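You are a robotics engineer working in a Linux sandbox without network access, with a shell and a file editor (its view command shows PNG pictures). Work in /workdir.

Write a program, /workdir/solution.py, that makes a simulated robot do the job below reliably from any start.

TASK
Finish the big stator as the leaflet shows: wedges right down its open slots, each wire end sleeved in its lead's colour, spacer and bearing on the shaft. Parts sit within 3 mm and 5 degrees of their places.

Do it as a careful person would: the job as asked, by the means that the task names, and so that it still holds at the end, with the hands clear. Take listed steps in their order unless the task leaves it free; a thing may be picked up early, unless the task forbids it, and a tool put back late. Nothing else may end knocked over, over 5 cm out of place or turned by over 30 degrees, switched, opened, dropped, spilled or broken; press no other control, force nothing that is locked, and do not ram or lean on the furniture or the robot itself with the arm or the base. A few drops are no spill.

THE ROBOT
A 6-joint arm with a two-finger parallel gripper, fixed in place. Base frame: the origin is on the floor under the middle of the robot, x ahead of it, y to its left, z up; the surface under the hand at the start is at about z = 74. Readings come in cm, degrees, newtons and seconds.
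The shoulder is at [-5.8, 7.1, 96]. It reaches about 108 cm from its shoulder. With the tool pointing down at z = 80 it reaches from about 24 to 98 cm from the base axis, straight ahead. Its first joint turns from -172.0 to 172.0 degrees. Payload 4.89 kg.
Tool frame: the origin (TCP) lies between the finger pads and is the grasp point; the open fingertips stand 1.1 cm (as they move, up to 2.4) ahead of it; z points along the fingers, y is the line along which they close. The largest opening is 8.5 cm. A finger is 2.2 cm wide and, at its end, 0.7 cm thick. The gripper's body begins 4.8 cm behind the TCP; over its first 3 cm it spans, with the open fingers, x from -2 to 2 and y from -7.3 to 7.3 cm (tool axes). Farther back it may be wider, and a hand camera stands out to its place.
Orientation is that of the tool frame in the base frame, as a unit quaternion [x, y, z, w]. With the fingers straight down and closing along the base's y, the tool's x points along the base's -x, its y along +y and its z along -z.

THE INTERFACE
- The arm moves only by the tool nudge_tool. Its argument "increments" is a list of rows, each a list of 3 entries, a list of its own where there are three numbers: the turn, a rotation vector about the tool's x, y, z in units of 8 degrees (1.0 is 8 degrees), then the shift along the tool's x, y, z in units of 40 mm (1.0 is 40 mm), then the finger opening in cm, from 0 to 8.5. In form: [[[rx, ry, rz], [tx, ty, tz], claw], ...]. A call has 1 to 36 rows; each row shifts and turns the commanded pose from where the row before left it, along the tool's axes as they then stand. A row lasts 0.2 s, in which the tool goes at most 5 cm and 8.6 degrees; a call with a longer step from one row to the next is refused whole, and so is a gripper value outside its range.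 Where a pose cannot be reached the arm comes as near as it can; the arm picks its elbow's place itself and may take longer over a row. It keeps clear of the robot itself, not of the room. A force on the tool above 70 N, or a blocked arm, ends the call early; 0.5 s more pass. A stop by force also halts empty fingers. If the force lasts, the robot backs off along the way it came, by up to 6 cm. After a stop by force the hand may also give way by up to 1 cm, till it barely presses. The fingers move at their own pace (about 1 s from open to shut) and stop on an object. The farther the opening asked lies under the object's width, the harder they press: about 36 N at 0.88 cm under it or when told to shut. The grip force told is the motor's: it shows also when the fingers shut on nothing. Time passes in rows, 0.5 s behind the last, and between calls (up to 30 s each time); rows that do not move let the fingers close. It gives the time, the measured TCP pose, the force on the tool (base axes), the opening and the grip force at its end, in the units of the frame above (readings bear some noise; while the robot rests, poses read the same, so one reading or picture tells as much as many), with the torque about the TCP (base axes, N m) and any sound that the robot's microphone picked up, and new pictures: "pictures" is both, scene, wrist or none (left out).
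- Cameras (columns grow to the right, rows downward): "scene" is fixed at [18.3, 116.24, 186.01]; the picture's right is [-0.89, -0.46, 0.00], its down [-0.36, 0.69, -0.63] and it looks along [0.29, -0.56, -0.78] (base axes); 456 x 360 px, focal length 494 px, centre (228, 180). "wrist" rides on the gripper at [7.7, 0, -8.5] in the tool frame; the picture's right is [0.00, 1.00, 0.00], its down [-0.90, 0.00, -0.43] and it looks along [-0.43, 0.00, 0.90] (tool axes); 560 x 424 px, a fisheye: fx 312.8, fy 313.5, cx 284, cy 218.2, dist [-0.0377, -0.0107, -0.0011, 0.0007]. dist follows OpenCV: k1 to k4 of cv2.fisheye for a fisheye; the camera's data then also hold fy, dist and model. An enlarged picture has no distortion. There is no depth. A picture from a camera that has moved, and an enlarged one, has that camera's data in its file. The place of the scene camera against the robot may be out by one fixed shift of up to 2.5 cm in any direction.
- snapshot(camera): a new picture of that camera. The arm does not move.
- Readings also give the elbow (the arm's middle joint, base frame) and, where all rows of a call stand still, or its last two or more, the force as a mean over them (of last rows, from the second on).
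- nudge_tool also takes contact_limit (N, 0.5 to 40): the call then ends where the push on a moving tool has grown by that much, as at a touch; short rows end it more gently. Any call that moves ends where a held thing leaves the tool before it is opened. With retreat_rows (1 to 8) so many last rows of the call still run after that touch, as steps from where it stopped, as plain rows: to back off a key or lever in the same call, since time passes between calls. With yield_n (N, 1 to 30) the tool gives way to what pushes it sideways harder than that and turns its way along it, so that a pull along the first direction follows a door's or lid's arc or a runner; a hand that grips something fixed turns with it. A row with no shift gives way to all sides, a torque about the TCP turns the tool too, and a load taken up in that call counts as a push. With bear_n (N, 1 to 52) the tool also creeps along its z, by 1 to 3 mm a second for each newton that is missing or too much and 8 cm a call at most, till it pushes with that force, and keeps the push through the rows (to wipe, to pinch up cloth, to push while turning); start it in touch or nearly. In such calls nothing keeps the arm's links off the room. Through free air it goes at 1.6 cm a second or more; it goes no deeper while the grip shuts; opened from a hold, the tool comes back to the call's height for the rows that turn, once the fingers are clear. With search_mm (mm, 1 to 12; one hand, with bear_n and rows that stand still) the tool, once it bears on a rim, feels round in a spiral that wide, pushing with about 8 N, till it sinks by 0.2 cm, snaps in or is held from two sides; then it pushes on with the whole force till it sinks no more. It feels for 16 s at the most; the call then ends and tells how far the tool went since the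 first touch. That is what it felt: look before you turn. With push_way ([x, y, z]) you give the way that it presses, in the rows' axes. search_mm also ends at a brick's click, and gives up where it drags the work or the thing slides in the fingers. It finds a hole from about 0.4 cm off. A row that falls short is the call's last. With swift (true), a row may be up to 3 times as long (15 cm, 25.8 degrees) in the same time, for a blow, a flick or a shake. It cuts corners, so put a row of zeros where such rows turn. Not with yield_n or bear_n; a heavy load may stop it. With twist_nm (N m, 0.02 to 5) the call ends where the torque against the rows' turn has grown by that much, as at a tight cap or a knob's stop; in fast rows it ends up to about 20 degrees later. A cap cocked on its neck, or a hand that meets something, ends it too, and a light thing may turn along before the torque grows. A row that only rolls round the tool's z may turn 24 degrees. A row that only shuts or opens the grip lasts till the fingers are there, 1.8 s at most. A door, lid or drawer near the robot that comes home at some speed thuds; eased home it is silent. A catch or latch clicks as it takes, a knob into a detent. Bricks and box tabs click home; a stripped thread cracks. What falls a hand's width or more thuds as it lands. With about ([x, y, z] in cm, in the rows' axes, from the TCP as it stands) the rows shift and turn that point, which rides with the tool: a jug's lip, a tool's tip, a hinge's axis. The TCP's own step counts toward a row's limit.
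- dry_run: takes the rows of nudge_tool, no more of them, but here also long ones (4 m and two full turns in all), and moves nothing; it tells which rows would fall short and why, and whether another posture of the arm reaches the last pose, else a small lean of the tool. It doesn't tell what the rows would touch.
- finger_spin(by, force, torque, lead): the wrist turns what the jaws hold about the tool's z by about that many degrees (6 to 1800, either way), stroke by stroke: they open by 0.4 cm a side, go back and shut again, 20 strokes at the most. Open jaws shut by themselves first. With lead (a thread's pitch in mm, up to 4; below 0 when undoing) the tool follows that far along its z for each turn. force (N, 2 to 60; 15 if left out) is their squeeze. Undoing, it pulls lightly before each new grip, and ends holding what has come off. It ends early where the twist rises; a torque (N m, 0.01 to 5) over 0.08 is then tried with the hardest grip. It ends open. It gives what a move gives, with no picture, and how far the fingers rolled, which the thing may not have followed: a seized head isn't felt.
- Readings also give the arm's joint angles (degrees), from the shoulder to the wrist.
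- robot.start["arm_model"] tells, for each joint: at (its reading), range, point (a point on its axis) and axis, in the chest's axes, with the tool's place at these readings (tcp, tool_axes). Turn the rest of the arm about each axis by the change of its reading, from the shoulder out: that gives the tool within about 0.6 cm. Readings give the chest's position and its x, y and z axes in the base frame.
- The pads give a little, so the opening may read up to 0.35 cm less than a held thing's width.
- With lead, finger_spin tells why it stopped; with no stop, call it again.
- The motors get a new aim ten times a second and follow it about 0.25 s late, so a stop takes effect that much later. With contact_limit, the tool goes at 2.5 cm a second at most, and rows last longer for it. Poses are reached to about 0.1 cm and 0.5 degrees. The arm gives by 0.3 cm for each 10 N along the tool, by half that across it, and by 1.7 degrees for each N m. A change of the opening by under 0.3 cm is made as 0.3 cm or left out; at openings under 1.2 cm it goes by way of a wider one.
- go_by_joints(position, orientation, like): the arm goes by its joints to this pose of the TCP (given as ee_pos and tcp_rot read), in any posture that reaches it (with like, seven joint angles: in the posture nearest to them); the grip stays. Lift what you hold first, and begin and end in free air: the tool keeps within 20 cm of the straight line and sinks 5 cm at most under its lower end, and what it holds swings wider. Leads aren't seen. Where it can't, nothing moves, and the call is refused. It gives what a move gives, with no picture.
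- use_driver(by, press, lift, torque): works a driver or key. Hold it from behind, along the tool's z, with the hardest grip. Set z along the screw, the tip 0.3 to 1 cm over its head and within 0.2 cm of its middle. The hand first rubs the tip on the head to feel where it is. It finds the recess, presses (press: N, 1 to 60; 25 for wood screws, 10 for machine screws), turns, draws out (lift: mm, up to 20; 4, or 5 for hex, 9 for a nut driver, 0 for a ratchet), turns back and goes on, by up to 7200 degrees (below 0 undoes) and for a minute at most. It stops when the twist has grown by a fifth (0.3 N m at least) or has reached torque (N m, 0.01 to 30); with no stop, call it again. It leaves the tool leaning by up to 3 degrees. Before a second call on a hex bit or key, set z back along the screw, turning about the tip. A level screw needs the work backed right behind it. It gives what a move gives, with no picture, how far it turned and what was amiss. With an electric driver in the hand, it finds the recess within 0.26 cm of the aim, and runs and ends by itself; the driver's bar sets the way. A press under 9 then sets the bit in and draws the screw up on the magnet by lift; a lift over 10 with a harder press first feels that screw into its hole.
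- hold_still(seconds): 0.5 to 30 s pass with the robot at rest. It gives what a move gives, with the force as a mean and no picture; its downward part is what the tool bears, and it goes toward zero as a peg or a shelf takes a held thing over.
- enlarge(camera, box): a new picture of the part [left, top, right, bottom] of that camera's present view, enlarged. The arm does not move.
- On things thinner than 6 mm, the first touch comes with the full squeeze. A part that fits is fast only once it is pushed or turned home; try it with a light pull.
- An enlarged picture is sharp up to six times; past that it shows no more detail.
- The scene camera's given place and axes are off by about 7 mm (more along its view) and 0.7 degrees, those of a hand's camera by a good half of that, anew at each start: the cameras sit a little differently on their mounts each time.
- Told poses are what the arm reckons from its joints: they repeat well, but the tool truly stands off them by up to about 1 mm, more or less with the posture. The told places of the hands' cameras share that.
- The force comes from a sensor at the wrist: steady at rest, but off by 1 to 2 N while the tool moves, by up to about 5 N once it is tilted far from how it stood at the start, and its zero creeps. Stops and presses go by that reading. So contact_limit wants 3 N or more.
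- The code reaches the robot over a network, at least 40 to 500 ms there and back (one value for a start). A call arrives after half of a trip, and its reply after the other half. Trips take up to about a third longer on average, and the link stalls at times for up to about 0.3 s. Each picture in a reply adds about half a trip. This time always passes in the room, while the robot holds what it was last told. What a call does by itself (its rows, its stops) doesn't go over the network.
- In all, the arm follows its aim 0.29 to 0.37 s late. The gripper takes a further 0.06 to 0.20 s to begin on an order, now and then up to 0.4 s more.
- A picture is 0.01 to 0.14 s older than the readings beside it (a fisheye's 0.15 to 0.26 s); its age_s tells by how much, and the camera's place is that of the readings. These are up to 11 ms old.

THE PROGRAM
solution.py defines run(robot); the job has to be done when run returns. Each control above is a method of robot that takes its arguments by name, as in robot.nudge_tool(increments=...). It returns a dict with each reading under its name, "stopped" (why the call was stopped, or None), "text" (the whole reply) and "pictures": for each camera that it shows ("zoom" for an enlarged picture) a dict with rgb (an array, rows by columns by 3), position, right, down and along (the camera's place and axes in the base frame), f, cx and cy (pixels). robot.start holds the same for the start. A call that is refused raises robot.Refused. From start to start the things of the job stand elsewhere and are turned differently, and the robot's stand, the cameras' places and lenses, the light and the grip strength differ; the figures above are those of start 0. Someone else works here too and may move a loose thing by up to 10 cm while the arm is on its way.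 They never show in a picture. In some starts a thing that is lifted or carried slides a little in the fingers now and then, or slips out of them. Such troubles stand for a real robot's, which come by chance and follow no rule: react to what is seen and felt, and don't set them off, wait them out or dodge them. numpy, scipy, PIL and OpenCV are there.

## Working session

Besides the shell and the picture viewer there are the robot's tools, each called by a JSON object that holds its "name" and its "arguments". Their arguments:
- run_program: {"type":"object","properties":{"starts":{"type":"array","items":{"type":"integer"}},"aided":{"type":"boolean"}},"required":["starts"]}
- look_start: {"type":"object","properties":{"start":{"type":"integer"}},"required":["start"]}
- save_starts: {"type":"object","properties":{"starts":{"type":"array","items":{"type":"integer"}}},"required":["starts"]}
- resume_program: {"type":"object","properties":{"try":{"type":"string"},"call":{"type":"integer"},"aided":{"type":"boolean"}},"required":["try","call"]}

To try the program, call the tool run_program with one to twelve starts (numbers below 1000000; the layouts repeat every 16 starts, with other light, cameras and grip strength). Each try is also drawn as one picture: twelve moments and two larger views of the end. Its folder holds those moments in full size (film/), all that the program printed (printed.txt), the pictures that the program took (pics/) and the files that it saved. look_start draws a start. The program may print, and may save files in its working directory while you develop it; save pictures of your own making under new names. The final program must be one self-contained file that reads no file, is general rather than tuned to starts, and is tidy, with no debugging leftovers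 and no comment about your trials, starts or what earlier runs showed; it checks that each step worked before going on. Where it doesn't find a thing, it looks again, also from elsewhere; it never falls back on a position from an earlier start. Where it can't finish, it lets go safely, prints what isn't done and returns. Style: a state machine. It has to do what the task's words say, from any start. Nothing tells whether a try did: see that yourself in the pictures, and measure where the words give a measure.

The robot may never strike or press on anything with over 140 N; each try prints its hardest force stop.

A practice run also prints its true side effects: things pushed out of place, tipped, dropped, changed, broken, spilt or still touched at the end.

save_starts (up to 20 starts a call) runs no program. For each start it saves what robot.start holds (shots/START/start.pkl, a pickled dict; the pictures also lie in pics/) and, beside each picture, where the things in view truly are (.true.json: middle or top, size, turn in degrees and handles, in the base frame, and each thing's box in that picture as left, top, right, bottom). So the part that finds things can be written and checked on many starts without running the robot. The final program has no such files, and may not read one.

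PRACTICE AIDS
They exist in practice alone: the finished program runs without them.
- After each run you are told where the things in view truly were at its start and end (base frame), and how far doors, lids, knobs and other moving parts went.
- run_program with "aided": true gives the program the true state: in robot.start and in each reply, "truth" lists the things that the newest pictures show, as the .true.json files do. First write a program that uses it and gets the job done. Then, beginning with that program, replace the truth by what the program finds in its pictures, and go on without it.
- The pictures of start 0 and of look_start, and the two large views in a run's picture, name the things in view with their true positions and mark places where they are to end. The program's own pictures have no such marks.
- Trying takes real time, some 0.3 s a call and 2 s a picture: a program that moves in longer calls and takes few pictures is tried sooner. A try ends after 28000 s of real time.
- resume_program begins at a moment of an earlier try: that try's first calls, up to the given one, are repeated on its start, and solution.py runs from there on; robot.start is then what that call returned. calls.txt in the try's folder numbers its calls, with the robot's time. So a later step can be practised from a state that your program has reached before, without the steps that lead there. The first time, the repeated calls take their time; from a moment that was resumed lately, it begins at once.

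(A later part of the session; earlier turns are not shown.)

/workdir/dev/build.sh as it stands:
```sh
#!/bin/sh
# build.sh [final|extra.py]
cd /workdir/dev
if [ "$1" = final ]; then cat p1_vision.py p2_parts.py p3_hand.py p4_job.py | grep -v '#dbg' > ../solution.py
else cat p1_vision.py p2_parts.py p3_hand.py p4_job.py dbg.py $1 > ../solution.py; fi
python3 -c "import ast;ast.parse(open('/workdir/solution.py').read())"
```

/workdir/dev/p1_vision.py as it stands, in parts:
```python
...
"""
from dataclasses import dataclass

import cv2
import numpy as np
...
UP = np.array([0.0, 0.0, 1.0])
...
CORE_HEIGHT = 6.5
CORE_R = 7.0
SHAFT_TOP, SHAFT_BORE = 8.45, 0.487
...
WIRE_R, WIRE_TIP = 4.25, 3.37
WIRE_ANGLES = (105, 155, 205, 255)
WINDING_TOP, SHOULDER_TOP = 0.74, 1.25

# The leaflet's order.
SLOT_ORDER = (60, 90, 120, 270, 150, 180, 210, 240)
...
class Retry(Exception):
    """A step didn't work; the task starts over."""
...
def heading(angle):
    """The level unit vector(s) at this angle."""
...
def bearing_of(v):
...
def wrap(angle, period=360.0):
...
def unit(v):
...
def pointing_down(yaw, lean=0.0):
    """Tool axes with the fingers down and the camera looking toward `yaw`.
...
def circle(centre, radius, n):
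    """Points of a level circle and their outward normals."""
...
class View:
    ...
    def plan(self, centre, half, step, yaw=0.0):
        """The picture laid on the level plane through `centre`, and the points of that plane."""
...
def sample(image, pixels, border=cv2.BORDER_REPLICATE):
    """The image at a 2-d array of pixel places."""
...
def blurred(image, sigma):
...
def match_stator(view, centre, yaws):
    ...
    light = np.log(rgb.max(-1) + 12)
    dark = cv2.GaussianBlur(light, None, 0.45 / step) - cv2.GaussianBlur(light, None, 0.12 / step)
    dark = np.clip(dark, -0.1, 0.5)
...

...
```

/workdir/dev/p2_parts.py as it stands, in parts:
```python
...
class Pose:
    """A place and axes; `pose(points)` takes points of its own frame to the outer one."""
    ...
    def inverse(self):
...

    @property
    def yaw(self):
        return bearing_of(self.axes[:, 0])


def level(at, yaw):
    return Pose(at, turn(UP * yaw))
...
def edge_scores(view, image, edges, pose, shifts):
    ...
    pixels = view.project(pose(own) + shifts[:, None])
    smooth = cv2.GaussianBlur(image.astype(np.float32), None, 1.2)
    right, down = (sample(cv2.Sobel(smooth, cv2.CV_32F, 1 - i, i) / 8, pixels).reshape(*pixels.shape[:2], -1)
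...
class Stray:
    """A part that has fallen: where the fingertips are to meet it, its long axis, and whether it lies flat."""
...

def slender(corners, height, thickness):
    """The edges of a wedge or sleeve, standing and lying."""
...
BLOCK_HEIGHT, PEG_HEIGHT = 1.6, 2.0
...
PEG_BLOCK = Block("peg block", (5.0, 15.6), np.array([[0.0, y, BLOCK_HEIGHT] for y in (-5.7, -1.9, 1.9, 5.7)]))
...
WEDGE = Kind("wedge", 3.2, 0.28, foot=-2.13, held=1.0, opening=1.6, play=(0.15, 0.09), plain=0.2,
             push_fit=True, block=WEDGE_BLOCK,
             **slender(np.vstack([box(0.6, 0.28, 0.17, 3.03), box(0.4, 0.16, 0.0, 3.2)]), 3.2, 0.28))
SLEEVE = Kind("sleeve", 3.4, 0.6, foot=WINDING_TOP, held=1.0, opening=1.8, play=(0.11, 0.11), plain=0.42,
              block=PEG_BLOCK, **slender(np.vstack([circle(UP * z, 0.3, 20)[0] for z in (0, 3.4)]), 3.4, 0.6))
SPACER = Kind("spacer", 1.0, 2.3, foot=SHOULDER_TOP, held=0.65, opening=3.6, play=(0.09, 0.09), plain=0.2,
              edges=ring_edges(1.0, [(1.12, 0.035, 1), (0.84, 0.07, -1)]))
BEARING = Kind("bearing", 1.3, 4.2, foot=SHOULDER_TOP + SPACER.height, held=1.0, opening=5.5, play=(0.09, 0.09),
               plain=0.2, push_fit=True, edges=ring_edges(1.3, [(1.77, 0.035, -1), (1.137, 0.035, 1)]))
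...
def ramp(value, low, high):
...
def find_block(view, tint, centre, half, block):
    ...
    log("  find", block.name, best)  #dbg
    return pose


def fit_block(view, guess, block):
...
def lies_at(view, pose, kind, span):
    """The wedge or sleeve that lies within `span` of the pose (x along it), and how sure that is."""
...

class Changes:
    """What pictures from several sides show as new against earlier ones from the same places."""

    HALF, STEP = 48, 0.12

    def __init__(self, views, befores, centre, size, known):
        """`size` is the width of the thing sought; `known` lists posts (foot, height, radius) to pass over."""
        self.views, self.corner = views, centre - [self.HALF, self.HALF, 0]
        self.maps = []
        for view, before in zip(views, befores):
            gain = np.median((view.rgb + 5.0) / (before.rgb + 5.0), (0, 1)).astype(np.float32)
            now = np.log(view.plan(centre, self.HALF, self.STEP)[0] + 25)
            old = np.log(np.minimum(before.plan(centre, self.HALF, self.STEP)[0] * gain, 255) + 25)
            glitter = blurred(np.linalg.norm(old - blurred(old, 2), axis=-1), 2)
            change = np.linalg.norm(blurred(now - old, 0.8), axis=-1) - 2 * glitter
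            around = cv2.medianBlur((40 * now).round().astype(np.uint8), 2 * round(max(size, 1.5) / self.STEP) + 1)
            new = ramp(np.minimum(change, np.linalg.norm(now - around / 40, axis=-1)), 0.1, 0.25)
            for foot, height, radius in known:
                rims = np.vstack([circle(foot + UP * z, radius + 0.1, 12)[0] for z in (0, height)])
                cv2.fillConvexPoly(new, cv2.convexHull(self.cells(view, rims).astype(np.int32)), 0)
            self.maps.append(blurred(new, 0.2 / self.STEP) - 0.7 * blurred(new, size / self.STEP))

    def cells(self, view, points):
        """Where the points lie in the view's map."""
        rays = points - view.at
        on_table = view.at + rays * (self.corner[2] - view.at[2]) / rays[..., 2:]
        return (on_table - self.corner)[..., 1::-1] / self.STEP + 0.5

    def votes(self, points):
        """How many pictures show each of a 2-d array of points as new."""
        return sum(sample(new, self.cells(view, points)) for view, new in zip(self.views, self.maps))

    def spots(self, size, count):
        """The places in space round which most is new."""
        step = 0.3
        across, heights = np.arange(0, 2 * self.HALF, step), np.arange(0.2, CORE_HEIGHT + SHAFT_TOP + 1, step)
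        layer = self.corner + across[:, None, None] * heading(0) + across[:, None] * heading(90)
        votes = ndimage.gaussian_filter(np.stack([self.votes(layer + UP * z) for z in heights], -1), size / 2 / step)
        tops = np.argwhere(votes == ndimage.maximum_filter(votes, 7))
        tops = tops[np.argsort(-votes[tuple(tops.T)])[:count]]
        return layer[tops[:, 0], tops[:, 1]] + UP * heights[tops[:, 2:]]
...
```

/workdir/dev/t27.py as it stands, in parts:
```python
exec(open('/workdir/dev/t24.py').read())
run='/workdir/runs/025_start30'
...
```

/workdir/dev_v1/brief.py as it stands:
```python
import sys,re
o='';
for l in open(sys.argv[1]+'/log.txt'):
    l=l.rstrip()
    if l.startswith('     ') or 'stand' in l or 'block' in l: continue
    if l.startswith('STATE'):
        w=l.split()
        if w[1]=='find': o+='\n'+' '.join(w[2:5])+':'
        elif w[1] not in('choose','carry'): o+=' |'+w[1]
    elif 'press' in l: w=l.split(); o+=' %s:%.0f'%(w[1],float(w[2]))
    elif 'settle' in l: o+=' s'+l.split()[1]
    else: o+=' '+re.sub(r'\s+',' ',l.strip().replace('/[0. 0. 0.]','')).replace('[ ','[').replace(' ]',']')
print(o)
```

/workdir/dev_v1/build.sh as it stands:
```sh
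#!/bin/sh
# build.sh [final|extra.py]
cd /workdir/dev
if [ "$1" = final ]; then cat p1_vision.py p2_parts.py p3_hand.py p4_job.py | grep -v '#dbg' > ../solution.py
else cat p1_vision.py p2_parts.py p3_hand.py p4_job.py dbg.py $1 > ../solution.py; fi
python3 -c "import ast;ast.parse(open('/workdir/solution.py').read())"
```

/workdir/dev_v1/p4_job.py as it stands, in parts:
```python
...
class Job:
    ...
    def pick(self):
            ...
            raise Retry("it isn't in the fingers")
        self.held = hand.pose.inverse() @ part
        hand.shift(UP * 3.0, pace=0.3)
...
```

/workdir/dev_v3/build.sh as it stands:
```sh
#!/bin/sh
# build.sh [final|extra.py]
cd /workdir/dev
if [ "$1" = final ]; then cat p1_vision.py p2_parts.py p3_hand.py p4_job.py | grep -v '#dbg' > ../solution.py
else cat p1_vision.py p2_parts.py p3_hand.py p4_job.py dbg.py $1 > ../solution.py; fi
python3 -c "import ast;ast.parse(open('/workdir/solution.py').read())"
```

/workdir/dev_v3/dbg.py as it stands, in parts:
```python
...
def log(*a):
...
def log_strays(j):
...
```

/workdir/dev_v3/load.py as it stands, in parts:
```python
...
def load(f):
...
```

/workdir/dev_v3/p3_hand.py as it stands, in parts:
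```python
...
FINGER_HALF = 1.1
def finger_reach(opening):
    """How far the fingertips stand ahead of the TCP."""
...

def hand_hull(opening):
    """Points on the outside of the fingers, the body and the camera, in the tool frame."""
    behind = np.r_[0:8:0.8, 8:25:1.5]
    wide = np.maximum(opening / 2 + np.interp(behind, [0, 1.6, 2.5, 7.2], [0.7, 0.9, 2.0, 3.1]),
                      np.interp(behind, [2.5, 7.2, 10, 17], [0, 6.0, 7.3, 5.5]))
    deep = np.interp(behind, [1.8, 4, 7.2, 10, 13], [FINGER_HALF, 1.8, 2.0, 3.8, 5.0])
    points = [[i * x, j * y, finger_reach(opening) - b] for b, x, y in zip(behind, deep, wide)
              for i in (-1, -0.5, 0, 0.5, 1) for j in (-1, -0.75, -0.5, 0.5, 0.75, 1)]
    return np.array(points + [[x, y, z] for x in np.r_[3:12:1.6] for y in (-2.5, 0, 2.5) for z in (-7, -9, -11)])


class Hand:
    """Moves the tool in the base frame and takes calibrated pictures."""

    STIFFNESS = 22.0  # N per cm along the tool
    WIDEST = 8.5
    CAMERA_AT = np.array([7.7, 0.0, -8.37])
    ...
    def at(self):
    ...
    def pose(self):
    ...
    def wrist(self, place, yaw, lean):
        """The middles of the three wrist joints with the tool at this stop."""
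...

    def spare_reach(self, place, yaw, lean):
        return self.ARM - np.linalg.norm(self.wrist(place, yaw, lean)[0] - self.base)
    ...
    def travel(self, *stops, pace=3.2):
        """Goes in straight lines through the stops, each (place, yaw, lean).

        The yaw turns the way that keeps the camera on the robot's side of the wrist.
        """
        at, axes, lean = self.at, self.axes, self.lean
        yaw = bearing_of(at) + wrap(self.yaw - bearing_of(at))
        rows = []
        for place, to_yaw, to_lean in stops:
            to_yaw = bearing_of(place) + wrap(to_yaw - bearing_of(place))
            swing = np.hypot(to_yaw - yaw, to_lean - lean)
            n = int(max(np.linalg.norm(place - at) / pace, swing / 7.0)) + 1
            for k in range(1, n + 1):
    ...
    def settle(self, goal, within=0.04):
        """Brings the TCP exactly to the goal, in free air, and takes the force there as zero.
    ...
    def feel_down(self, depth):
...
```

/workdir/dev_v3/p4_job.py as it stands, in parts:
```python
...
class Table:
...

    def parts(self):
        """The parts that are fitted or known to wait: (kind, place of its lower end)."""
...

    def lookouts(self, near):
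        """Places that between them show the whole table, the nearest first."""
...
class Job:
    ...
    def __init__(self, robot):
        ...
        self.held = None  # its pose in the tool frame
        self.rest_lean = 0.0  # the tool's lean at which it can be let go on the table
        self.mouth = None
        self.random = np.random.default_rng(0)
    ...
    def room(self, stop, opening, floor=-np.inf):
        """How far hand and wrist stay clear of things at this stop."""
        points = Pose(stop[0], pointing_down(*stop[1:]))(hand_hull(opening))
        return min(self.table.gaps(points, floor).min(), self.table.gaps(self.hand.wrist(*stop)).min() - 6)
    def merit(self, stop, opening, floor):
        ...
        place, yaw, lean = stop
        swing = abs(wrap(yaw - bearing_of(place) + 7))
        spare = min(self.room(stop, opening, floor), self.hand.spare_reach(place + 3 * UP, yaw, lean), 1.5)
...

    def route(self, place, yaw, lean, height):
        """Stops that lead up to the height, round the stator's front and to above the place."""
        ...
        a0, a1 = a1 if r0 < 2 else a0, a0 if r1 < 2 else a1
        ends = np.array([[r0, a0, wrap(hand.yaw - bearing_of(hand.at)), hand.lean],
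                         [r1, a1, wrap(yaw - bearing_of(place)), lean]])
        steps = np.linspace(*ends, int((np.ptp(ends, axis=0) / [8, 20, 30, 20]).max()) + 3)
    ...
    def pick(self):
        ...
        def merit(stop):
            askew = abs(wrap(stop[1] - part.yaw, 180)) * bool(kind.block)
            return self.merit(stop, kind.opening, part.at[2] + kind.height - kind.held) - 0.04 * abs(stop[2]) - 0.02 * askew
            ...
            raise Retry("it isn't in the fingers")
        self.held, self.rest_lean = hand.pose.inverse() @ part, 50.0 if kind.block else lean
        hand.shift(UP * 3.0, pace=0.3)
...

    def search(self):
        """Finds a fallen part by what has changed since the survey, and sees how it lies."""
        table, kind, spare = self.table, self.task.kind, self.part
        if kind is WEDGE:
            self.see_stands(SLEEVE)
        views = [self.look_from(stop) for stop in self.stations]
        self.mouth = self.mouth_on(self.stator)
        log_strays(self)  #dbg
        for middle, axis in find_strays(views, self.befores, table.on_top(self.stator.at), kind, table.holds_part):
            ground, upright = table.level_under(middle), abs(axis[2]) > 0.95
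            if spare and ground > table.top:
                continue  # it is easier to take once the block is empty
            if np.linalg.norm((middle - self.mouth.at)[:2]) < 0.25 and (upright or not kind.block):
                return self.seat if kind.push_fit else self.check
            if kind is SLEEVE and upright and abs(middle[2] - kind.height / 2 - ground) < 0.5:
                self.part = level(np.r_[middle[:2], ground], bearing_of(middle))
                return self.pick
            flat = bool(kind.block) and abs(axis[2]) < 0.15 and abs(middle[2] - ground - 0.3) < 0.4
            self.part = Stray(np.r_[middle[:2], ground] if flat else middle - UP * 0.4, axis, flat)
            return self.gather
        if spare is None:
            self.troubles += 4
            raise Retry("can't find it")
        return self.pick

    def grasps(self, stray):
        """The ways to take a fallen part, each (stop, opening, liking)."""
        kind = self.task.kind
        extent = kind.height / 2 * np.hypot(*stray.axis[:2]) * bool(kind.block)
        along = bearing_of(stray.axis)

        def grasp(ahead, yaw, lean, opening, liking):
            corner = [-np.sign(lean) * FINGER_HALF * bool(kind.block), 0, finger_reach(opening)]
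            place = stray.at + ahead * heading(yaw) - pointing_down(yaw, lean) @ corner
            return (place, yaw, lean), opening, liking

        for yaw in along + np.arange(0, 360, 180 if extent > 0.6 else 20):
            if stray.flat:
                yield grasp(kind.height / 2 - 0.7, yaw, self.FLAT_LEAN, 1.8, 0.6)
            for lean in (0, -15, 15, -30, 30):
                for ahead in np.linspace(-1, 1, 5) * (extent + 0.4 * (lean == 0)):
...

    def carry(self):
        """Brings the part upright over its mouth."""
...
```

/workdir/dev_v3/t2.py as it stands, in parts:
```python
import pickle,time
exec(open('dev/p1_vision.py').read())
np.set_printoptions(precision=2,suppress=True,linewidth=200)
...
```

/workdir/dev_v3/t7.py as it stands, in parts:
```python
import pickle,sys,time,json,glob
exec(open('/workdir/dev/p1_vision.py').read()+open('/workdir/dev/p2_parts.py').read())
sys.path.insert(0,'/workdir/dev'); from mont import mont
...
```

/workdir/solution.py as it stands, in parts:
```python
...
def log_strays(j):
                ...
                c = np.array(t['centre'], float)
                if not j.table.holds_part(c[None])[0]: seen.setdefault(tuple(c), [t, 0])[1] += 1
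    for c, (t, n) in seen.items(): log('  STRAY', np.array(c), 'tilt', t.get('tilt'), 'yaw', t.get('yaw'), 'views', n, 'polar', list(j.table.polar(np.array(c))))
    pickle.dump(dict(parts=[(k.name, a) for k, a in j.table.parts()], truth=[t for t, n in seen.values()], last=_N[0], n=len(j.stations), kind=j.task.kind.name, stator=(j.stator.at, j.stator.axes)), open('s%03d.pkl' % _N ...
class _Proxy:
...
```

View /workdir/m.png

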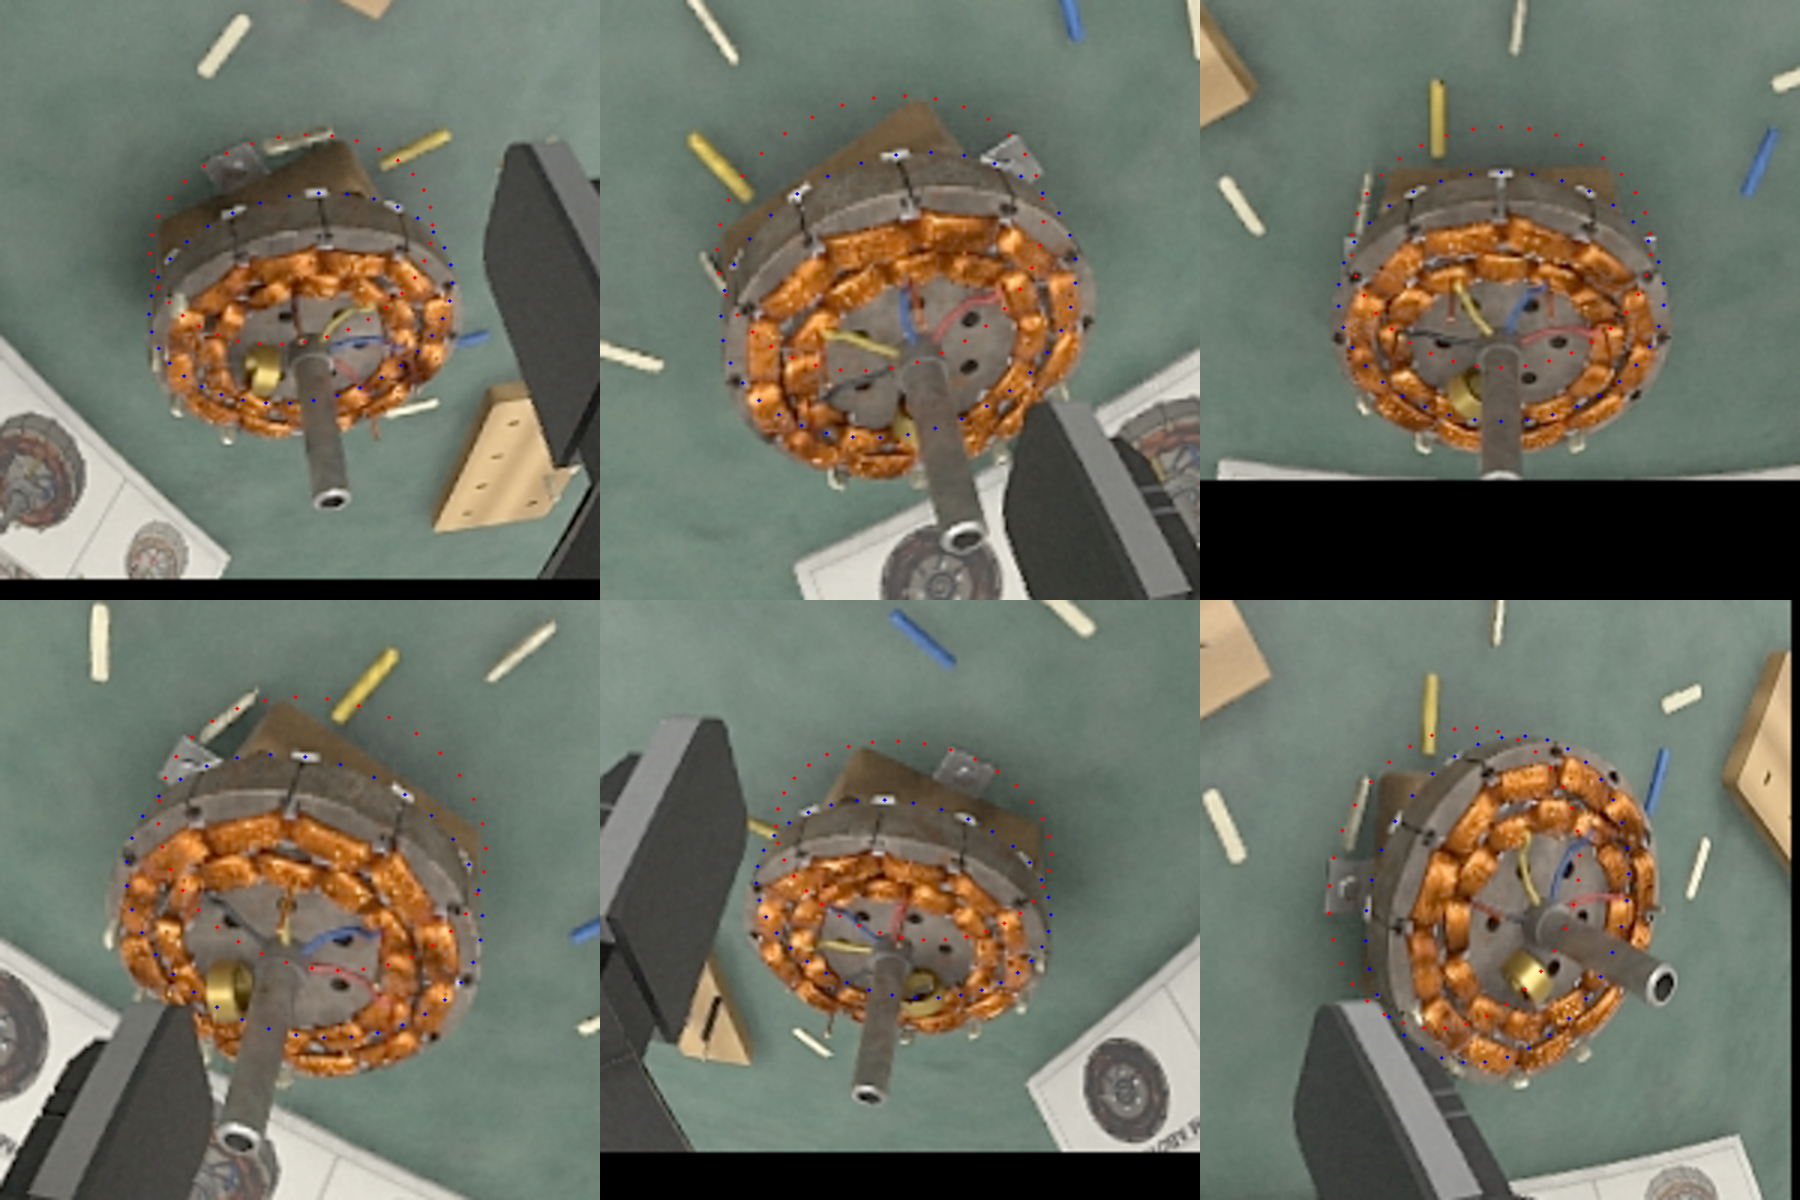

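```bash
cd /workdir && python3 - <<'EOF'
def sub(s, a, b):
    assert s.count(a) == 1, (s.count(a), a)
    return s.replace(a, b)
def between(s, a, b, new):
    i = s.index(a); j = s.index(b, i) if b else len(s)
    return s[:i] + new + s[j:]

p='dev/p1_vision.py'; s=open(p).read()
s=sub(s,'WINDING_TOP, SHOULDER_TOP = 0.74, 1.25\n','WINDING_TOP, SHOULDER_TOP = 0.74, 1.25\nCORE_BOTTOM, STAND_HALF = -2.4, 5.1\n')
s=sub(s,'cv2.GaussianBlur(light, None, 0.45 / step) - cv2.GaussianBlur(light, None, 0.12 / step)','blurred(light, 0.45 / step) - blurred(light, 0.12 / step)')
open(p,'w').write(s)

p='dev/p2_parts.py'; s=open(p).read()
s=sub(s,'cv2.GaussianBlur(image.astype(np.float32), None, 1.2)','blurred(image.astype(np.float32), 1.2)')
s=between(s,'class Changes:',None,'''class Changes:
    """What pictures from several sides show as new against earlier ones from the same places."""

    HALF, STEP = 48, 0.12

    def __init__(self, views, befores, centre, kind, known):
        """Looks for a part of this kind. `known` lists posts (foot, height, radius) to pass over."""
        self.views, self.kind, self.corner = views, kind, centre - [self.HALF, self.HALF, 0]
        self.maps = []
        size = 2 * kind.radius / self.STEP
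        for view, before in zip(views, befores):
            gain = np.median((view.rgb + 5.0) / (before.rgb + 5.0), (0, 1)).astype(np.float32)
            now = np.log(view.plan(centre, self.HALF, self.STEP)[0] + 25)
            old = np.log(np.minimum(before.plan(centre, self.HALF, self.STEP)[0] * gain, 255) + 25)
            glitter = blurred(np.linalg.norm(old - blurred(old, 2), axis=-1), 2)
            change = np.linalg.norm(blurred(now - old, 0.8), axis=-1) - 2 * glitter
            around = cv2.medianBlur((40 * now).round().astype(np.uint8), 2 * round(max(size, 12)) + 1) / 40
            new = ramp(np.minimum(change, np.linalg.norm(now - around, axis=-1)), 0.1, 0.25)
            for foot, height, radius in known:
                rims = np.vstack([circle(foot + UP * z, radius + 0.1, 12)[0] for z in (0, height)])
                cv2.fillConvexPoly(new, cv2.convexHull(self.cells(view, rims).astype(np.int32)), 0)
            self.maps.append(blurred(new, 1.7) - 0.7 * blurred(new, size))

    def cells(self, view, points):
        """Where the points lie in the view's map."""
        rays = points - view.at
        on_table = view.at + rays * (self.corner[2] - view.at[2]) / rays[..., 2:]
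        return (on_table - self.corner)[..., 1::-1] / self.STEP + 0.5

    def votes(self, points):
        """How many pictures show each of a 2-d array of points as new."""
        return sum(sample(new, self.cells(view, points)) for view, new in zip(self.views, self.maps))

    def spots(self):
        """The places in space round which most is new."""
        step = 0.3
        across, heights = np.arange(0, 2 * self.HALF, step), np.arange(0.2, CORE_HEIGHT + SHAFT_TOP + 1, step)
        layer = self.corner + across[:, None, None] * heading(0) + across[:, None] * heading(90)
        votes = np.stack([self.votes(layer + UP * z) for z in heights], -1)
        votes = ndimage.gaussian_filter(votes, self.kind.radius / step)
        tops = np.argwhere(votes == ndimage.maximum_filter(votes, 7))
        tops = tops[np.argsort(-votes[tuple(tops.T)])[:16]]
        return layer[tops[:, 0], tops[:, 1]] + UP * heights[tops[:, 2:]]

    def fit(self, middle, axis, shifts=1, swings=1):
        """The votes, middle and axis of the part's best fit near this guess, with masks on what may change."""
        kind, random = self.kind, np.random.default_rng(0)
        for spread in np.geomspace(1.5, 0.04, 12):
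            shift, swing, slide = spread * random.normal(size=(3, 300, 3)) * (np.arange(300) > 0)[:, None]
            axes = unit(axis + swing * swings * kind.slender)
            middles = middle + (0.3 * shift + 0.6 * slide[:, :1] * axes) * shifts
            if kind.slender:
                shape = np.linspace(-0.47, 0.47, 16)[:, None, None] * kind.height * axes
            else:
                shape = circle(0, 0.95 * kind.radius, 16)[0][:, None]
            votes = self.votes(middles + shape).mean(0)
            middle, axis = middles[votes.argmax()], axes[votes.argmax()]
        return votes.max(), middle, axis

    def strays(self):
        """The fits that several pictures bear out, the surest first."""
        fits = sorted((self.fit(spot, UP) for spot in self.spots()), key=lambda found: -found[0])
        for v, m, a in fits[:3]: log("  fit", v, m, a)  #dbg
        return [found for found in fits if found[0] > 2.3]
''')
s=sub(s,'''    @property
    def radius(self):''','''    @property
    def slender(self):
        return self.block is not None

    @property
    def radius(self):''')
s=s.replace('def slender(corners','def rod_edges(corners').replace('**slender(','**rod_edges(')
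open(p,'w').write(s)

p='dev/p3_hand.py'; s=open(p).read()
s=between(s,'def hand_hull','class Hand:','''def hand_hull(opening):
    """Points that fill the fingers with their gap, the body and the camera, in the tool frame."""
    def slab(x, y, z, spacing):
        across = (np.linspace(*span, int(np.ptp(span) / spacing) + 2) for span in (x, y))
        return np.stack(np.meshgrid(*across, z), -1).reshape(-1, 3)

    slabs = [slab((3, 11.5), (-2.5, 2.5), (-7, -9, -11), 1.0)]
    for behind in np.r_[0:8:0.8, 8:25:1.5]:
        wide = max(opening / 2 + np.interp(behind, [0, 1.6, 2.5, 7.2], [0.7, 0.9, 2.0, 3.1]),
                   np.interp(behind, [2.5, 7.2, 10, 17], [0, 6.0, 7.3, 5.5]))
        deep = np.interp(behind, [1.8, 4, 7.2, 10, 13], [FINGER_HALF, 1.8, 2.0, 3.8, 5.0])
        slabs.append(slab((-deep, deep), (-wide, wide), finger_reach(opening) - behind, max(0.4, behind / 7)))
    return np.vstack(slabs)


''')
s=sub(s,'def hand_hull','@lru_cache\ndef hand_hull')
s=sub(s,'''    def spare_reach(self''','''    def roll(self, place, yaw, lean):
        """The last joint's angle with the tool at this stop."""
        _, middle, last = self.wrist(place, yaw, lean)
        return bearing_of((middle - last) @ pointing_down(yaw, lean))

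    def spare_reach(self''')
s=sub(s,'yaw = bearing_of(at) + wrap(self.yaw - bearing_of(at))','yaw = bearing_of(at) + swing_of(at, self.yaw)')
s=sub(s,'to_yaw = bearing_of(place) + wrap(to_yaw - bearing_of(place))','to_yaw = bearing_of(place) + swing_of(place, to_yaw)')
s=sub(s,'''            swing = np.hypot(to_yaw - yaw, to_lean - lean)
            n = int(max(np.linalg.norm(place - at) / pace, swing / 7.0)) + 1''','''            n = int(max(np.linalg.norm(place - at) / pace, np.hypot(to_yaw - yaw, to_lean - lean) / 7.0)) + 1''')
s=sub(s,'''        """Goes in straight lines through the stops, each (place, yaw, lean).

        The yaw turns the way that keeps the camera on the robot's side of the wrist.
        """''','''        """Goes in straight lines through the stops, each (place, yaw, lean)."""''')
s=sub(s,'''@lru_cache''','''def swing_of(place, yaw):
    """The yaw against the way from the robot, counted so that the last joint doesn't pass its limit."""
    return wrap(yaw - bearing_of(place) + 10) - 10


@lru_cache''')
open(p,'w').write(s)
p='dev/p1_vision.py'; s=open(p).read()
s=sub(s,'from dataclasses import dataclass\n','from dataclasses import dataclass\nfrom functools import lru_cache\n'); open(p,'w').write(s)

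p='dev/p4_job.py'; s=open(p).read()
s=between(s,'    def parts(self):','    def lookouts','''    def posts(self):
        """The pegs, and the parts that are fitted or known to wait: (foot, height, radius)."""
        parts = self.fitted + [(kind, self.places[kind].at) for kind in (SPACER, BEARING) if kind in self.places]
        parts += [(kind, self.places[kind.block](stand)) for kind in (WEDGE, SLEEVE) if kind.block in self.places
                  for stand in kind.block.stands[self.standing[kind.block]]]
        pegs = self.places[PEG_BLOCK](PEG_BLOCK.stands) if PEG_BLOCK in self.places else []
        return [(foot, kind.height, kind.radius) for kind, foot in parts] + [(foot, PEG_HEIGHT, 0.25) for foot in pegs]

    def gaps(self, points, floor=-np.inf):
        """The distance from each point to the nearest thing that rises over the floor."""
        stator = self.stator
        posts = self.posts() + [(stator(UP * CORE_BOTTOM), WINDING_TOP - CORE_BOTTOM, CORE_R + 0.1),
                                (stator.at, SHOULDER_TOP, SPACER.radius), (stator.at, SHAFT_TOP, 0.8)]
        posts += [(stator(WIRE_R * heading(angle)), WIRE_TIP, 0.3) for angle in WIRE_ANGLES]
        x, y, z = points.T
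        gaps = [np.maximum(np.hypot(x - foot[0], y - foot[1]) - radius, abs(z - foot[2] - height / 2) - height / 2)
                for foot, height, radius in posts if foot[2] + height > floor]
        gaps += [np.maximum(self.beside_block(block, points), z - self.top - BLOCK_HEIGHT)
                 for block in BLOCKS if block in self.places and self.top + BLOCK_HEIGHT > floor]
        if stator.at[2] > floor:
            gaps.append(np.maximum(abs(stator.inverse()(points)[:, :2]).max(1) - STAND_HALF, z - stator.at[2]))
        back, aside, up = self.leaflet.inverse()(points).T
        return np.min(gaps + [np.maximum(abs(aside) - 24, 0.45 * up - 0.89 * back)], 0)

''')
s=sub(s,'(hand_hull(opening))','(hand_hull(round(opening, 1)))')
s=between(s,'        swing = abs(wrap(yaw - bearing_of(place) + 7))','    def route','''        roll = abs(self.hand.roll(*stop))
        spare = min(self.room(stop, opening, floor), self.hand.spare_reach(place + 3 * UP, yaw, lean), (165 - roll) / 10)
        return spare * (1 - roll / 900) if spare < 1.5 else 1.5 - roll / 600

''')
s=sub(s,'''        ends = np.array([[r0, a0, wrap(hand.yaw - bearing_of(hand.at)), hand.lean],
                         [r1, a1, wrap(yaw - bearing_of(place)), lean]])''','''        ends = np.array([[r0, a0, swing_of(hand.at, hand.yaw), hand.lean], [r1, a1, swing_of(place, yaw), lean]])''')
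s=between(s,'    def search(self):','    def carry(self):','''    def search(self):
        """Finds a fallen part by what has changed since the survey, and sees how it lies."""
        table, kind, spare = self.table, self.task.kind, self.part
        if kind is WEDGE:
            self.see_stands(SLEEVE)
        for ring in (SPACER, BEARING):
            if ring in table.places:
                table.places[ring] = self.locate(ring) or table.places[ring]
        views = [self.look_from(stop) for stop in self.stations]
        self.mouth = self.mouth_on(self.stator)
        log_strays(self)  #dbg
        changes = Changes(views, self.befores, table.on_top(self.stator.at), kind, table.posts())
        for votes, middle, axis in changes.strays():
            ground = table.level_under(middle)
            if spare and ground > table.top:
                continue  # it is easier to take once the block is empty
            if np.linalg.norm((middle - self.mouth.at)[:2]) < 0.4 and abs(axis[2]) > 0.95:
                return self.seat if kind.push_fit else self.check
            stands = changes.fit(np.r_[middle[:2], ground + kind.height / 2], UP, [1, 1, 0], 0)
            lies = changes.fit(np.r_[middle[:2], ground + 0.25], heading(bearing_of(axis)), [1, 1, 0], [1, 1, 0])
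            log("  stray", votes, middle, axis, stands[0], lies[0])  #dbg
            if kind is SLEEVE and stands[0] > 0.85 * votes:
                self.part = level(np.r_[stands[1][:2], ground], bearing_of(middle))
                return self.pick
            if kind.slender and lies[0] > 0.85 * votes:
                self.part = Stray(np.r_[lies[1][:2], ground], lies[2], flat=True)
            else:
                self.part = Stray(np.r_[middle[:2], max(middle[2] - 0.45, ground)], axis, flat=False)
            return self.gather
        if spare is None:
            self.troubles += 4
            raise Retry("can't find it")
        return self.pick

    def grasps(self, stray):
        """The ways to take a fallen part, each (stop, opening, liking)."""
        kind = self.task.kind
        extent = kind.height / 2 * np.hypot(*stray.axis[:2]) * kind.slender
        along = bearing_of(stray.axis)

        def grasp(ahead, yaw, lean, opening, liking):
            corner = [-np.sign(lean) * (FINGER_HALF - 0.5 * (lean < self.FLAT_LEAN)), 0, finger_reach(opening)]
            place = stray.at + ahead * heading(yaw) - pointing_down(yaw, lean) @ corner
            return (place, yaw, lean), opening, liking

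        for yaw in along + np.arange(0, 360, 180 if extent > 0.6 else 20):
            if stray.flat:
                yield grasp(kind.height / 2 - 0.7, yaw, self.FLAT_LEAN, 1.8, 0.6)
            for lean in (0, -15, 15, -30, 30, 45):
                for ahead in np.linspace(-1, 1, 5) * (extent - 0.3 + 0.7 * (lean == 0)) if extent > 0.6 else [0]:
                    for opening, liking in ((kind.width + 1.4, 0.0), (kind.width + 0.8, -0.35)):
                        yield grasp(ahead, yaw, lean, opening, liking - 0.1 * abs(ahead) - 0.012 * abs(lean))
                if extent > 1.4:
                    yield grasp(0, yaw + 90, lean, kind.height + 1.0, -0.4 - 0.012 * abs(lean))

    def gather(self):
        """Takes up a fallen part: by its end with the tool laid over, else as there is room."""
        hand, kind, stray = self.hand, self.task.kind, self.part
        merits, likings = np.array([(self.merit(stop, opening, stray.at[2] + 0.8), liking)
                                    for stop, opening, liking in self.grasps(stray)]).T
        likings += np.minimum(merits, 1) + 0.06 * self.troubles * self.random.random(len(merits))
        choice = int(np.argmax(np.where(merits > 0, likings, merits - 9)))
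        (place, yaw, lean), hand.opening, _ = list(self.grasps(stray))[choice]
        log("  grasp", stray.flat, choice, merits[choice], wrap(yaw - bearing_of(stray.axis)), lean, hand.opening)  #dbg
        if merits[choice] < -0.15:
            self.troubles += 4
            raise Retry("there is no room to take it")
        self.go(place - 3 * pointing_down(yaw, lean / 2)[:, 2], yaw, lean)

        if stray.flat:
            view = hand.zoom(circle(stray.at, 3.0, 12)[0])
            seen, score = lies_at(view, level(stray.at, bearing_of(stray.axis)), kind, 0.45)
            log("  lies", seen.at - stray.at, wrap(seen.yaw - bearing_of(stray.axis)), score)  #dbg
            if score > 0.3:
                stray = Stray(seen.at, seen.axes[:, 0], flat=True)
        (place, yaw, lean), opening, _ = list(self.grasps(stray))[choice]
        hand.travel((place + UP * 1.5, yaw, lean))
        hand.settle(place + UP * 1.2, 0.08)
        hand.feel_down(1.9)
        sunk = UP * (hand.at[2] - place[2])
        log("  touched", sunk[2])  #dbg
        if not stray.flat: hand.zoom(circle(stray.at, 3.0, 12)[0])  #dbg
        hand.grip(0)

        along, side = heading(hand.yaw), heading(hand.yaw + 90)
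        on_edge = hand.width < 0.44
        axes = np.stack([-UP, side, along] if on_edge else [side, UP, along], 1)
        middle = stray.at + sunk + UP * (0.3 if on_edge else kind.width / 2)
        self.held = hand.pose.inverse() @ Pose(middle - along * kind.height / 2, axes)
        if hand.width < 0.2 or not hand.shift(UP * 1.5, pace=0.3, contact_limit=12):
            hand.grip(opening)
            raise Retry("it isn't in the fingers")
        hand.shift(-2 * pointing_down(yaw, lean / 2)[:, 2])
        if lean < self.FLAT_LEAN:
            return self.lay_down
        self.see_held(0.3 * along, 0.15 * side)
        return self.carry

    def lay_down(self):
        """Lays what the fingers hold on a free place of the table, and tips it over if it stands."""
        hand = self.hand
        self.troubles += 1
        self.mislaid = True
        place = self.table.free_place(hand.at)
        yaw = bearing_of(place) + (0 if hand.width > 1 else 90)
        lean = hand.lean if self.task.kind.slender or self.troubles % 2 else 40
        self.go(place + UP * 4 - pointing_down(yaw, lean)[:, 2] * finger_reach(hand.width), yaw, lean)
        hand.feel_down(5.0)
        hand.grip(min(hand.width + 1.2, hand.WIDEST))
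        hand.shift(UP * 1.6, 2.5 * hand.axes[:, 1], UP * 3, pace=0.4)
        return self.choose

''')
s=sub(s,"        self.rest_lean = 0.0  # the tool's lean at which it can be let go on the table\n","")
s=sub(s,"self.held, self.rest_lean = hand.pose.inverse() @ part, 50.0 if kind.block else lean","self.held = hand.pose.inverse() @ part")
s=s.replace('bool(kind.block)','kind.slender')
s=sub(s,'''                return pose
        table.places.pop(thing, None)
        return None''','''                return pose
        return None''')
open(p,'w').write(s)
EOF
grep -n "places.pop\|self.locate" dev/p4_job.py
```

```text
215:        pose = self.locate(block)
338:        self.part = self.see_stands(kind).get(self.task.colour) if kind.block else self.locate(kind)
345:        table.places.pop(kind, None)
389:                table.places[ring] = self.locate(ring) or table.places[ring]
```

```bash
cd /workdir && cat > dev/ed.py <<'EOF'
def sub(s, a, b):
    assert s.count(a) == 1, (s.count(a), a)
    return s.replace(a, b)
def between(s, a, b, new):
    i = s.index(a); j = s.index(b, i) if b else len(s)
    return s[:i] + new + s[j:]
class F:
    def __init__(f, n): f.p = '/workdir/dev/' + dict(p1='p1_vision', p2='p2_parts', p3='p3_hand', p4='p4_job').get(n, n) + '.py'; f.s = open(f.p).read()
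    def sub(f, a, b): f.s = sub(f.s, a, b); return f
    def between(f, a, b, new): f.s = between(f.s, a, b, new); return f
    def __enter__(f): return f
    def __exit__(f, e, *a):
        if e is None: open(f.p, 'w').write(f.s)
EOF
python3 - <<'EOF'
import sys; sys.path.insert(0,'/workdir/dev'); from ed import *
with F('p4') as f:
    f.sub('''                return pose
        return None''','''                return pose
        table.places.pop(thing, None)
        return None''')
    f.sub("table.places[ring] = self.locate(ring) or table.places[ring]","self.locate(ring)")
    f.between('        spare = min(self.room(stop, opening, floor)','    def route','''        reach = self.hand.spare_reach(place + 3 * UP, yaw, lean)
        return min(self.room(stop, opening, floor), reach, (165 - roll) / 10, 1.5) * (1 - roll / 900)

''')
with F('dbg') as f:
    f.sub("if not j.table.holds_part(c[None])[0]:","if not any(np.linalg.norm(a + UP * h / 2 - c) < .6 and r > .3 for a, h, r in j.table.posts()):")
    f.sub("parts=[(k.name, a) for k, a in j.table.parts()]","posts=j.table.posts()")
EOF
cat dev/brief.py; sh dev/build.sh && python3 - <<'EOF'
exec(open('/workdir/solution.py').read())
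print(len(hand_hull(1.6)), len(hand_hull(8.5)))
class H(Hand):
    def __init__(s): s.base=np.array([6,0,96.])
h=H()
for yaw in (0,30,90,170,200,-90): print(yaw, h.roll(np.array([21.89,52.62,108.12]),yaw,0), h.roll(np.array([65,30,78.]),yaw,60))
EOF
```

```text
# brief.py run [all]: one line per attempt; without 'all' only tasks with trouble
import sys,re
T={}; cur=None; o=None
for l in open(sys.argv[1]+'/log.txt'):
    l=l.rstrip()
    if l.startswith('     '): continue
    w=l.split()
    if l.startswith('STATE'):
        if w[1]=='choose': continue
        cur=' '.join(w[2:5]); o=T.setdefault(cur,[''])
        if w[1]=='find': o.append('')
        elif w[1] not in('carry','recover'): o[-1]+=' |'+w[1]
        continue
    if w[0] in('settle','stands','find','fit','stator','truth','calibrated','leads','felt') and 'all' not in sys.argv: continue
    if w[0]=='blob' and w[-1]!='True' and 'blobs' not in sys.argv: continue
    if w[0]=='press':
        if 'press' in sys.argv: o[-1]+=' %s:%.0f'%(w[1],float(w[2]))
    elif w[0] in('part','held','check') and 'all' not in sys.argv: o[-1]+=' %s %s'%(w[0][0],re.findall(r'\] (\d\.\d\d)',l)[-1])
    else: o[-1]+=' '+re.sub(r'\s+',' ',l.strip()).replace('[ ','[').replace(' ]',']').replace('np.float64','')
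sel=[a for a in sys.argv[2:] if a not in('all','press','blobs')]
for k,o in T.items():
    if (any(a in k for a in sel) if sel else len(o)>2 or 'missed' in ''.join(o) or 'SLID' in ''.join(o)):
        print(k+':'); [print('  ',x[:700]) for x in o[:9] if x]Traceback (most recent call last):
  File "<stdin>", line 2, in <module>
TypeError: print() takes 1 positional argument but 2 were given
```

```bash
cd /workdir && python3 - <<'EOF'
exec(open('/workdir/dev/load.py').read())
print(len(hand_hull(1.6)), len(hand_hull(8.5)))
class H(Hand):
    def __init__(s): s.base=np.array([6,0,96.])
h=H()
for yaw in (0,30,90,170,200,-90): print(yaw, h.roll(np.array([21.89,52.62,108.12]),yaw,0), h.roll(np.array([65,30,78.]),yaw,60))
import re
for v in list(views('runs/022_start28'))[::25]+[v for v in views('runs/022_start27',None,None,['gather','insert'])][-6:]:
    hh=v.tool; yaw=bearing_of(np.cross(hh.axes[:,1],UP)); z=hh.axes[:,2]; lean=np.degrees(np.arctan2(-z@heading(yaw),-z[2]))
    print('%.0f %.0f'%(yaw,lean),'%.1f'%h.roll(hh.at,yaw,lean),v.d['last']['joint angles'][-1])
EOF
```

```text
1583 2537
0 -59.08698387020604 -5.828357645990394
30 -29.086983870206048 5.6346518398030385
90 30.91301612979395 39.85489972498292
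170 110.91301612979397 160.02074429407202
200 140.91301612979396 -176.4901418908833
-90 -149.08698387020604 -81.52634056786168
0 0 5.7 -5.7
46 -0 6.7 -6.6
-17 0 -56.5 56.6
6 0 -0.1 0.1
174 60 -118.9 118.8
12 -0 58.2 -58.2
12 0 58.2 -58.3
-81 60 -10.3 10.2
12 0 58.4 -58.5
173 60 -121.4 121.0
```

{"name": "run_program", "arguments": {"starts": [35,36,37,38], "aided": true}}

```text
start 35: the program ran to its end; ended at 1031 s after 569 calls; force stops 0; side effects: none; picture: runs/026_start35/film.png
truly, at the start (base frame, cm): red sleeve middle [49.9, 13.8, 77.3], turned -114.0 degrees; blue sleeve middle [46.8, 6.8, 77.3], turned -114.0 degrees; yellow sleeve middle [51.4, 17.2, 77.3], turned -114.0 degrees; black sleeve middle [48.3, 10.3, 77.3], turned -114.0 degrees; brass spacer middle [72.8, 4.7, 74.5], turned -86.0 degrees; sealed bearing middle [68.5, 14.8, 74.6], turned -49.0 degrees; big unfinished stator middle [64.5, 31.5, 82.1], turned -90.0 degrees; slotted wedge block middle [57.8, 57.1, 74.8], turned -107.0 degrees; sleeve peg block middle [49.1, 12.0, 75.5], turned -114.0 degrees
truly, at the end (base frame, cm): slot wedge middle [57.9, 31.5, 79.9], turned 0.0 degrees; slot wedge middle [58.8, 34.8, 79.9], turned -30.0 degrees; slot wedge middle [58.8, 28.2, 79.9], turned -150.0 degrees; slot wedge middle [67.8, 37.2, 79.9], turned -120.0 degrees; slot wedge middle [61.2, 25.8, 79.9], turned -120.0 degrees; red sleeve middle [63.4, 35.6, 82.9], turned -165.0 degrees; blue sleeve middle [60.7, 33.3, 82.9], turned -115.0 degrees; yellow sleeve middle [60.6, 29.7, 82.9], turned -65.0 degrees; black sleeve middle [63.4, 27.4, 82.9], turned -15.0 degrees; sealed bearing middle [64.5, 31.5, 83.4], turned -44.0 degrees; big unfinished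 stator middle [64.5, 31.5, 82.1], turned -90.0 degrees; sleeve peg block middle [49.1, 12.0, 75.5], turned -114.0 degrees; slotted wedge block middle [57.8, 57.0, 74.8], turned -107.0 degrees; stator leaflet middle [88.8, 41.1, 87.3], turned -94.0 degrees
The stator is finished.

start 36: the program ran to its end; ended at 1022 s after 569 calls; force stops 0; side effects: none; picture: runs/026_start36/film.png
truly, at the start (base frame, cm): slot wedge middle [67.6, 48.3, 76.2], turned -68.0 degrees; slot wedge middle [58.9, 56.5, 76.2], turned -68.0 degrees; slot wedge middle [60.3, 53.1, 76.2], turned -68.0 degrees; slot wedge middle [61.6, 49.8, 76.2], turned -68.0 degrees; slot wedge middle [63.0, 46.5, 76.2], turned -68.0 degrees; slot wedge middle [63.6, 58.3, 76.2], turned -68.0 degrees; slot wedge middle [64.9, 55.0, 76.2], turned -68.0 degrees; slot wedge middle [66.3, 51.7, 76.2], turned -68.0 degrees; red sleeve middle [52.5, 11.4, 77.3], turned -53.0 degrees; blue sleeve middle [57.1, 5.3, 77.3], turned -53.0 degrees; yellow sleeve middle [50.3, 14.4, 77.3], turned -53.0 degrees; black sleeve middle [54.8, 8.3, 77.3], turned -53.0 degrees; brass spacer middle [76.1, 5.5, 74.5], turned -130.0 degrees; sealed bearing middle [70.9, -2.8, 74.6], turned 136.0 degrees; sleeve peg block middle [53.7, 9.9, 75.5], turned -53.0 degrees; big unfinished stator middle [64.5, 31.5, 82.1], turned -90.0 degrees
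truly, at the end (base frame, cm): slot wedge middle [61.2, 25.8, 79.9], turned -120.0 degrees; slot wedge middle [58.8, 28.2, 79.9], turned -150.0 degrees; slot wedge middle [58.8, 34.8, 79.9], turned -30.0 degrees; slot wedge middle [67.8, 37.3, 79.9], turned -120.0 degrees; slot wedge middle [57.9, 31.5, 79.9], turned 0.0 degrees; red sleeve middle [63.4, 35.7, 82.9], turned -165.0 degrees; blue sleeve middle [60.7, 33.3, 82.9], turned -115.0 degrees; yellow sleeve middle [60.6, 29.7, 82.9], turned -65.0 degrees; black sleeve middle [63.4, 27.3, 82.9], turned -15.0 degrees; sealed bearing middle [64.5, 31.5, 83.4], turned 146.0 degrees; big unfinished stator middle [64.5, 31.5, 82.1], turned -90.0 degrees; sleeve peg block middle [53.7, 9.9, 75.5], turned -53.0 degrees; slotted wedge block middle [63.3, 52.4, 74.8], turned -68.0 degrees; stator leaflet middle [84.8, 35.2, 87.3], turned -92.0 degrees
The stator is finished.

start 37: the program ran to its end; ended at 1254 s after 559 calls; force stops 0; side effects: none; picture: runs/026_start37/film.png
truly, at the start (base frame, cm): slot wedge middle [57.9, 51.2, 76.2], turned -96.0 degrees; slot wedge middle [53.3, 55.4, 76.2], turned -96.0 degrees; slot wedge middle [52.9, 51.8, 76.2], turned -96.0 degrees; slot wedge middle [59.1, 62.0, 76.2], turned -96.0 degrees; slot wedge middle [58.7, 58.4, 76.2], turned -96.0 degrees; slot wedge middle [58.3, 54.8, 76.2], turned -96.0 degrees; red sleeve middle [62.8, 6.2, 77.3], turned -69.0 degrees; blue sleeve middle [65.5, -0.9, 77.3], turned -69.0 degrees; yellow sleeve middle [61.4, 9.8, 77.3], turned -69.0 degrees; black sleeve middle [64.1, 2.7, 77.3], turned -69.0 degrees; brass spacer middle [74.6, 20.7, 74.5], turned -13.0 degrees; sealed bearing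 middle [74.1, -1.2, 74.6], turned 70.0 degrees; sleeve peg block middle [63.5, 4.5, 75.5], turned -69.0 degrees
truly, at the end (base frame, cm): slot wedge middle [63.8, 28.2, 79.9], turned -150.0 degrees; slot wedge middle [66.2, 25.8, 79.9], turned -120.0 degrees; slot wedge middle [72.8, 37.3, 79.9], turned -120.0 degrees; slot wedge middle [69.5, 38.2, 79.9], turned -90.0 degrees; slot wedge middle [62.9, 31.6, 79.9], turned 0.0 degrees; red sleeve middle [68.3, 35.6, 82.9], turned -165.0 degrees; blue sleeve middle [65.6, 33.3, 82.9], turned -115.0 degrees; yellow sleeve middle [65.6, 29.7, 82.9], turned -65.0 degrees; black sleeve middle [68.4, 27.4, 82.9], turned -15.0 degrees; sealed bearing middle [69.5, 31.5, 83.4], turned 76.0 degrees; big unfinished stator middle [69.5, 31.5, 82.1], turned -90.0 degrees; sleeve peg block middle [63.5, 4.5, 75.5], turned -69.0 degrees; slotted wedge block middle [56.0, 56.9, 74.8], turned -96.0 degrees; stator leaflet middle [94.7, 19.2, 87.3], turned -82.0 degrees
The stator is finished.

start 38: the program ran to its end; ended at 1433 s after 765 calls; force stops 0; side effects: none; picture: runs/026_start38/film.png
truly, at the start (base frame, cm): red sleeve middle [66.1, 26.3, 77.3], turned -100.0 degrees; blue sleeve middle [64.8, 18.8, 77.3], turned -100.0 degrees; yellow sleeve middle [66.8, 30.0, 77.3], turned -100.0 degrees; black sleeve middle [65.5, 22.5, 77.3], turned -100.0 degrees; brass spacer middle [79.8, 34.9, 74.5], turned -22.0 degrees; sealed bearing middle [77.4, 16.2, 74.6], turned -85.0 degrees
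truly, at the end (base frame, cm): slot wedge middle [62.9, 46.5, 79.9], turned 0.0 degrees; slot wedge middle [63.8, 43.2, 79.9], turned -150.0 degrees; slot wedge middle [66.2, 40.8, 79.9], turned -120.0 degrees; slot wedge middle [72.8, 52.2, 79.9], turned -120.0 degrees; red sleeve middle [68.4, 50.7, 82.9], turned -123.0 degrees; blue sleeve middle [65.6, 48.3, 82.9], turned -115.0 degrees; yellow sleeve middle [65.6, 44.7, 82.9], turned -65.0 degrees; black sleeve middle [68.4, 42.4, 82.9], turned -15.0 degrees; sealed bearing middle [69.5, 46.5, 83.4], turned -76.0 degrees; big unfinished stator middle [69.5, 46.5, 82.1], turned -90.0 degrees; sleeve peg block middle [65.8, 24.4, 75.5], turned -100.0 degrees; slotted wedge block middle [58.9, 66.5, 74.8], turned -82.0 degrees; stator leaflet middle [96.2, 39.9, 87.3], turned -90.0 degrees
The stator is finished.
```

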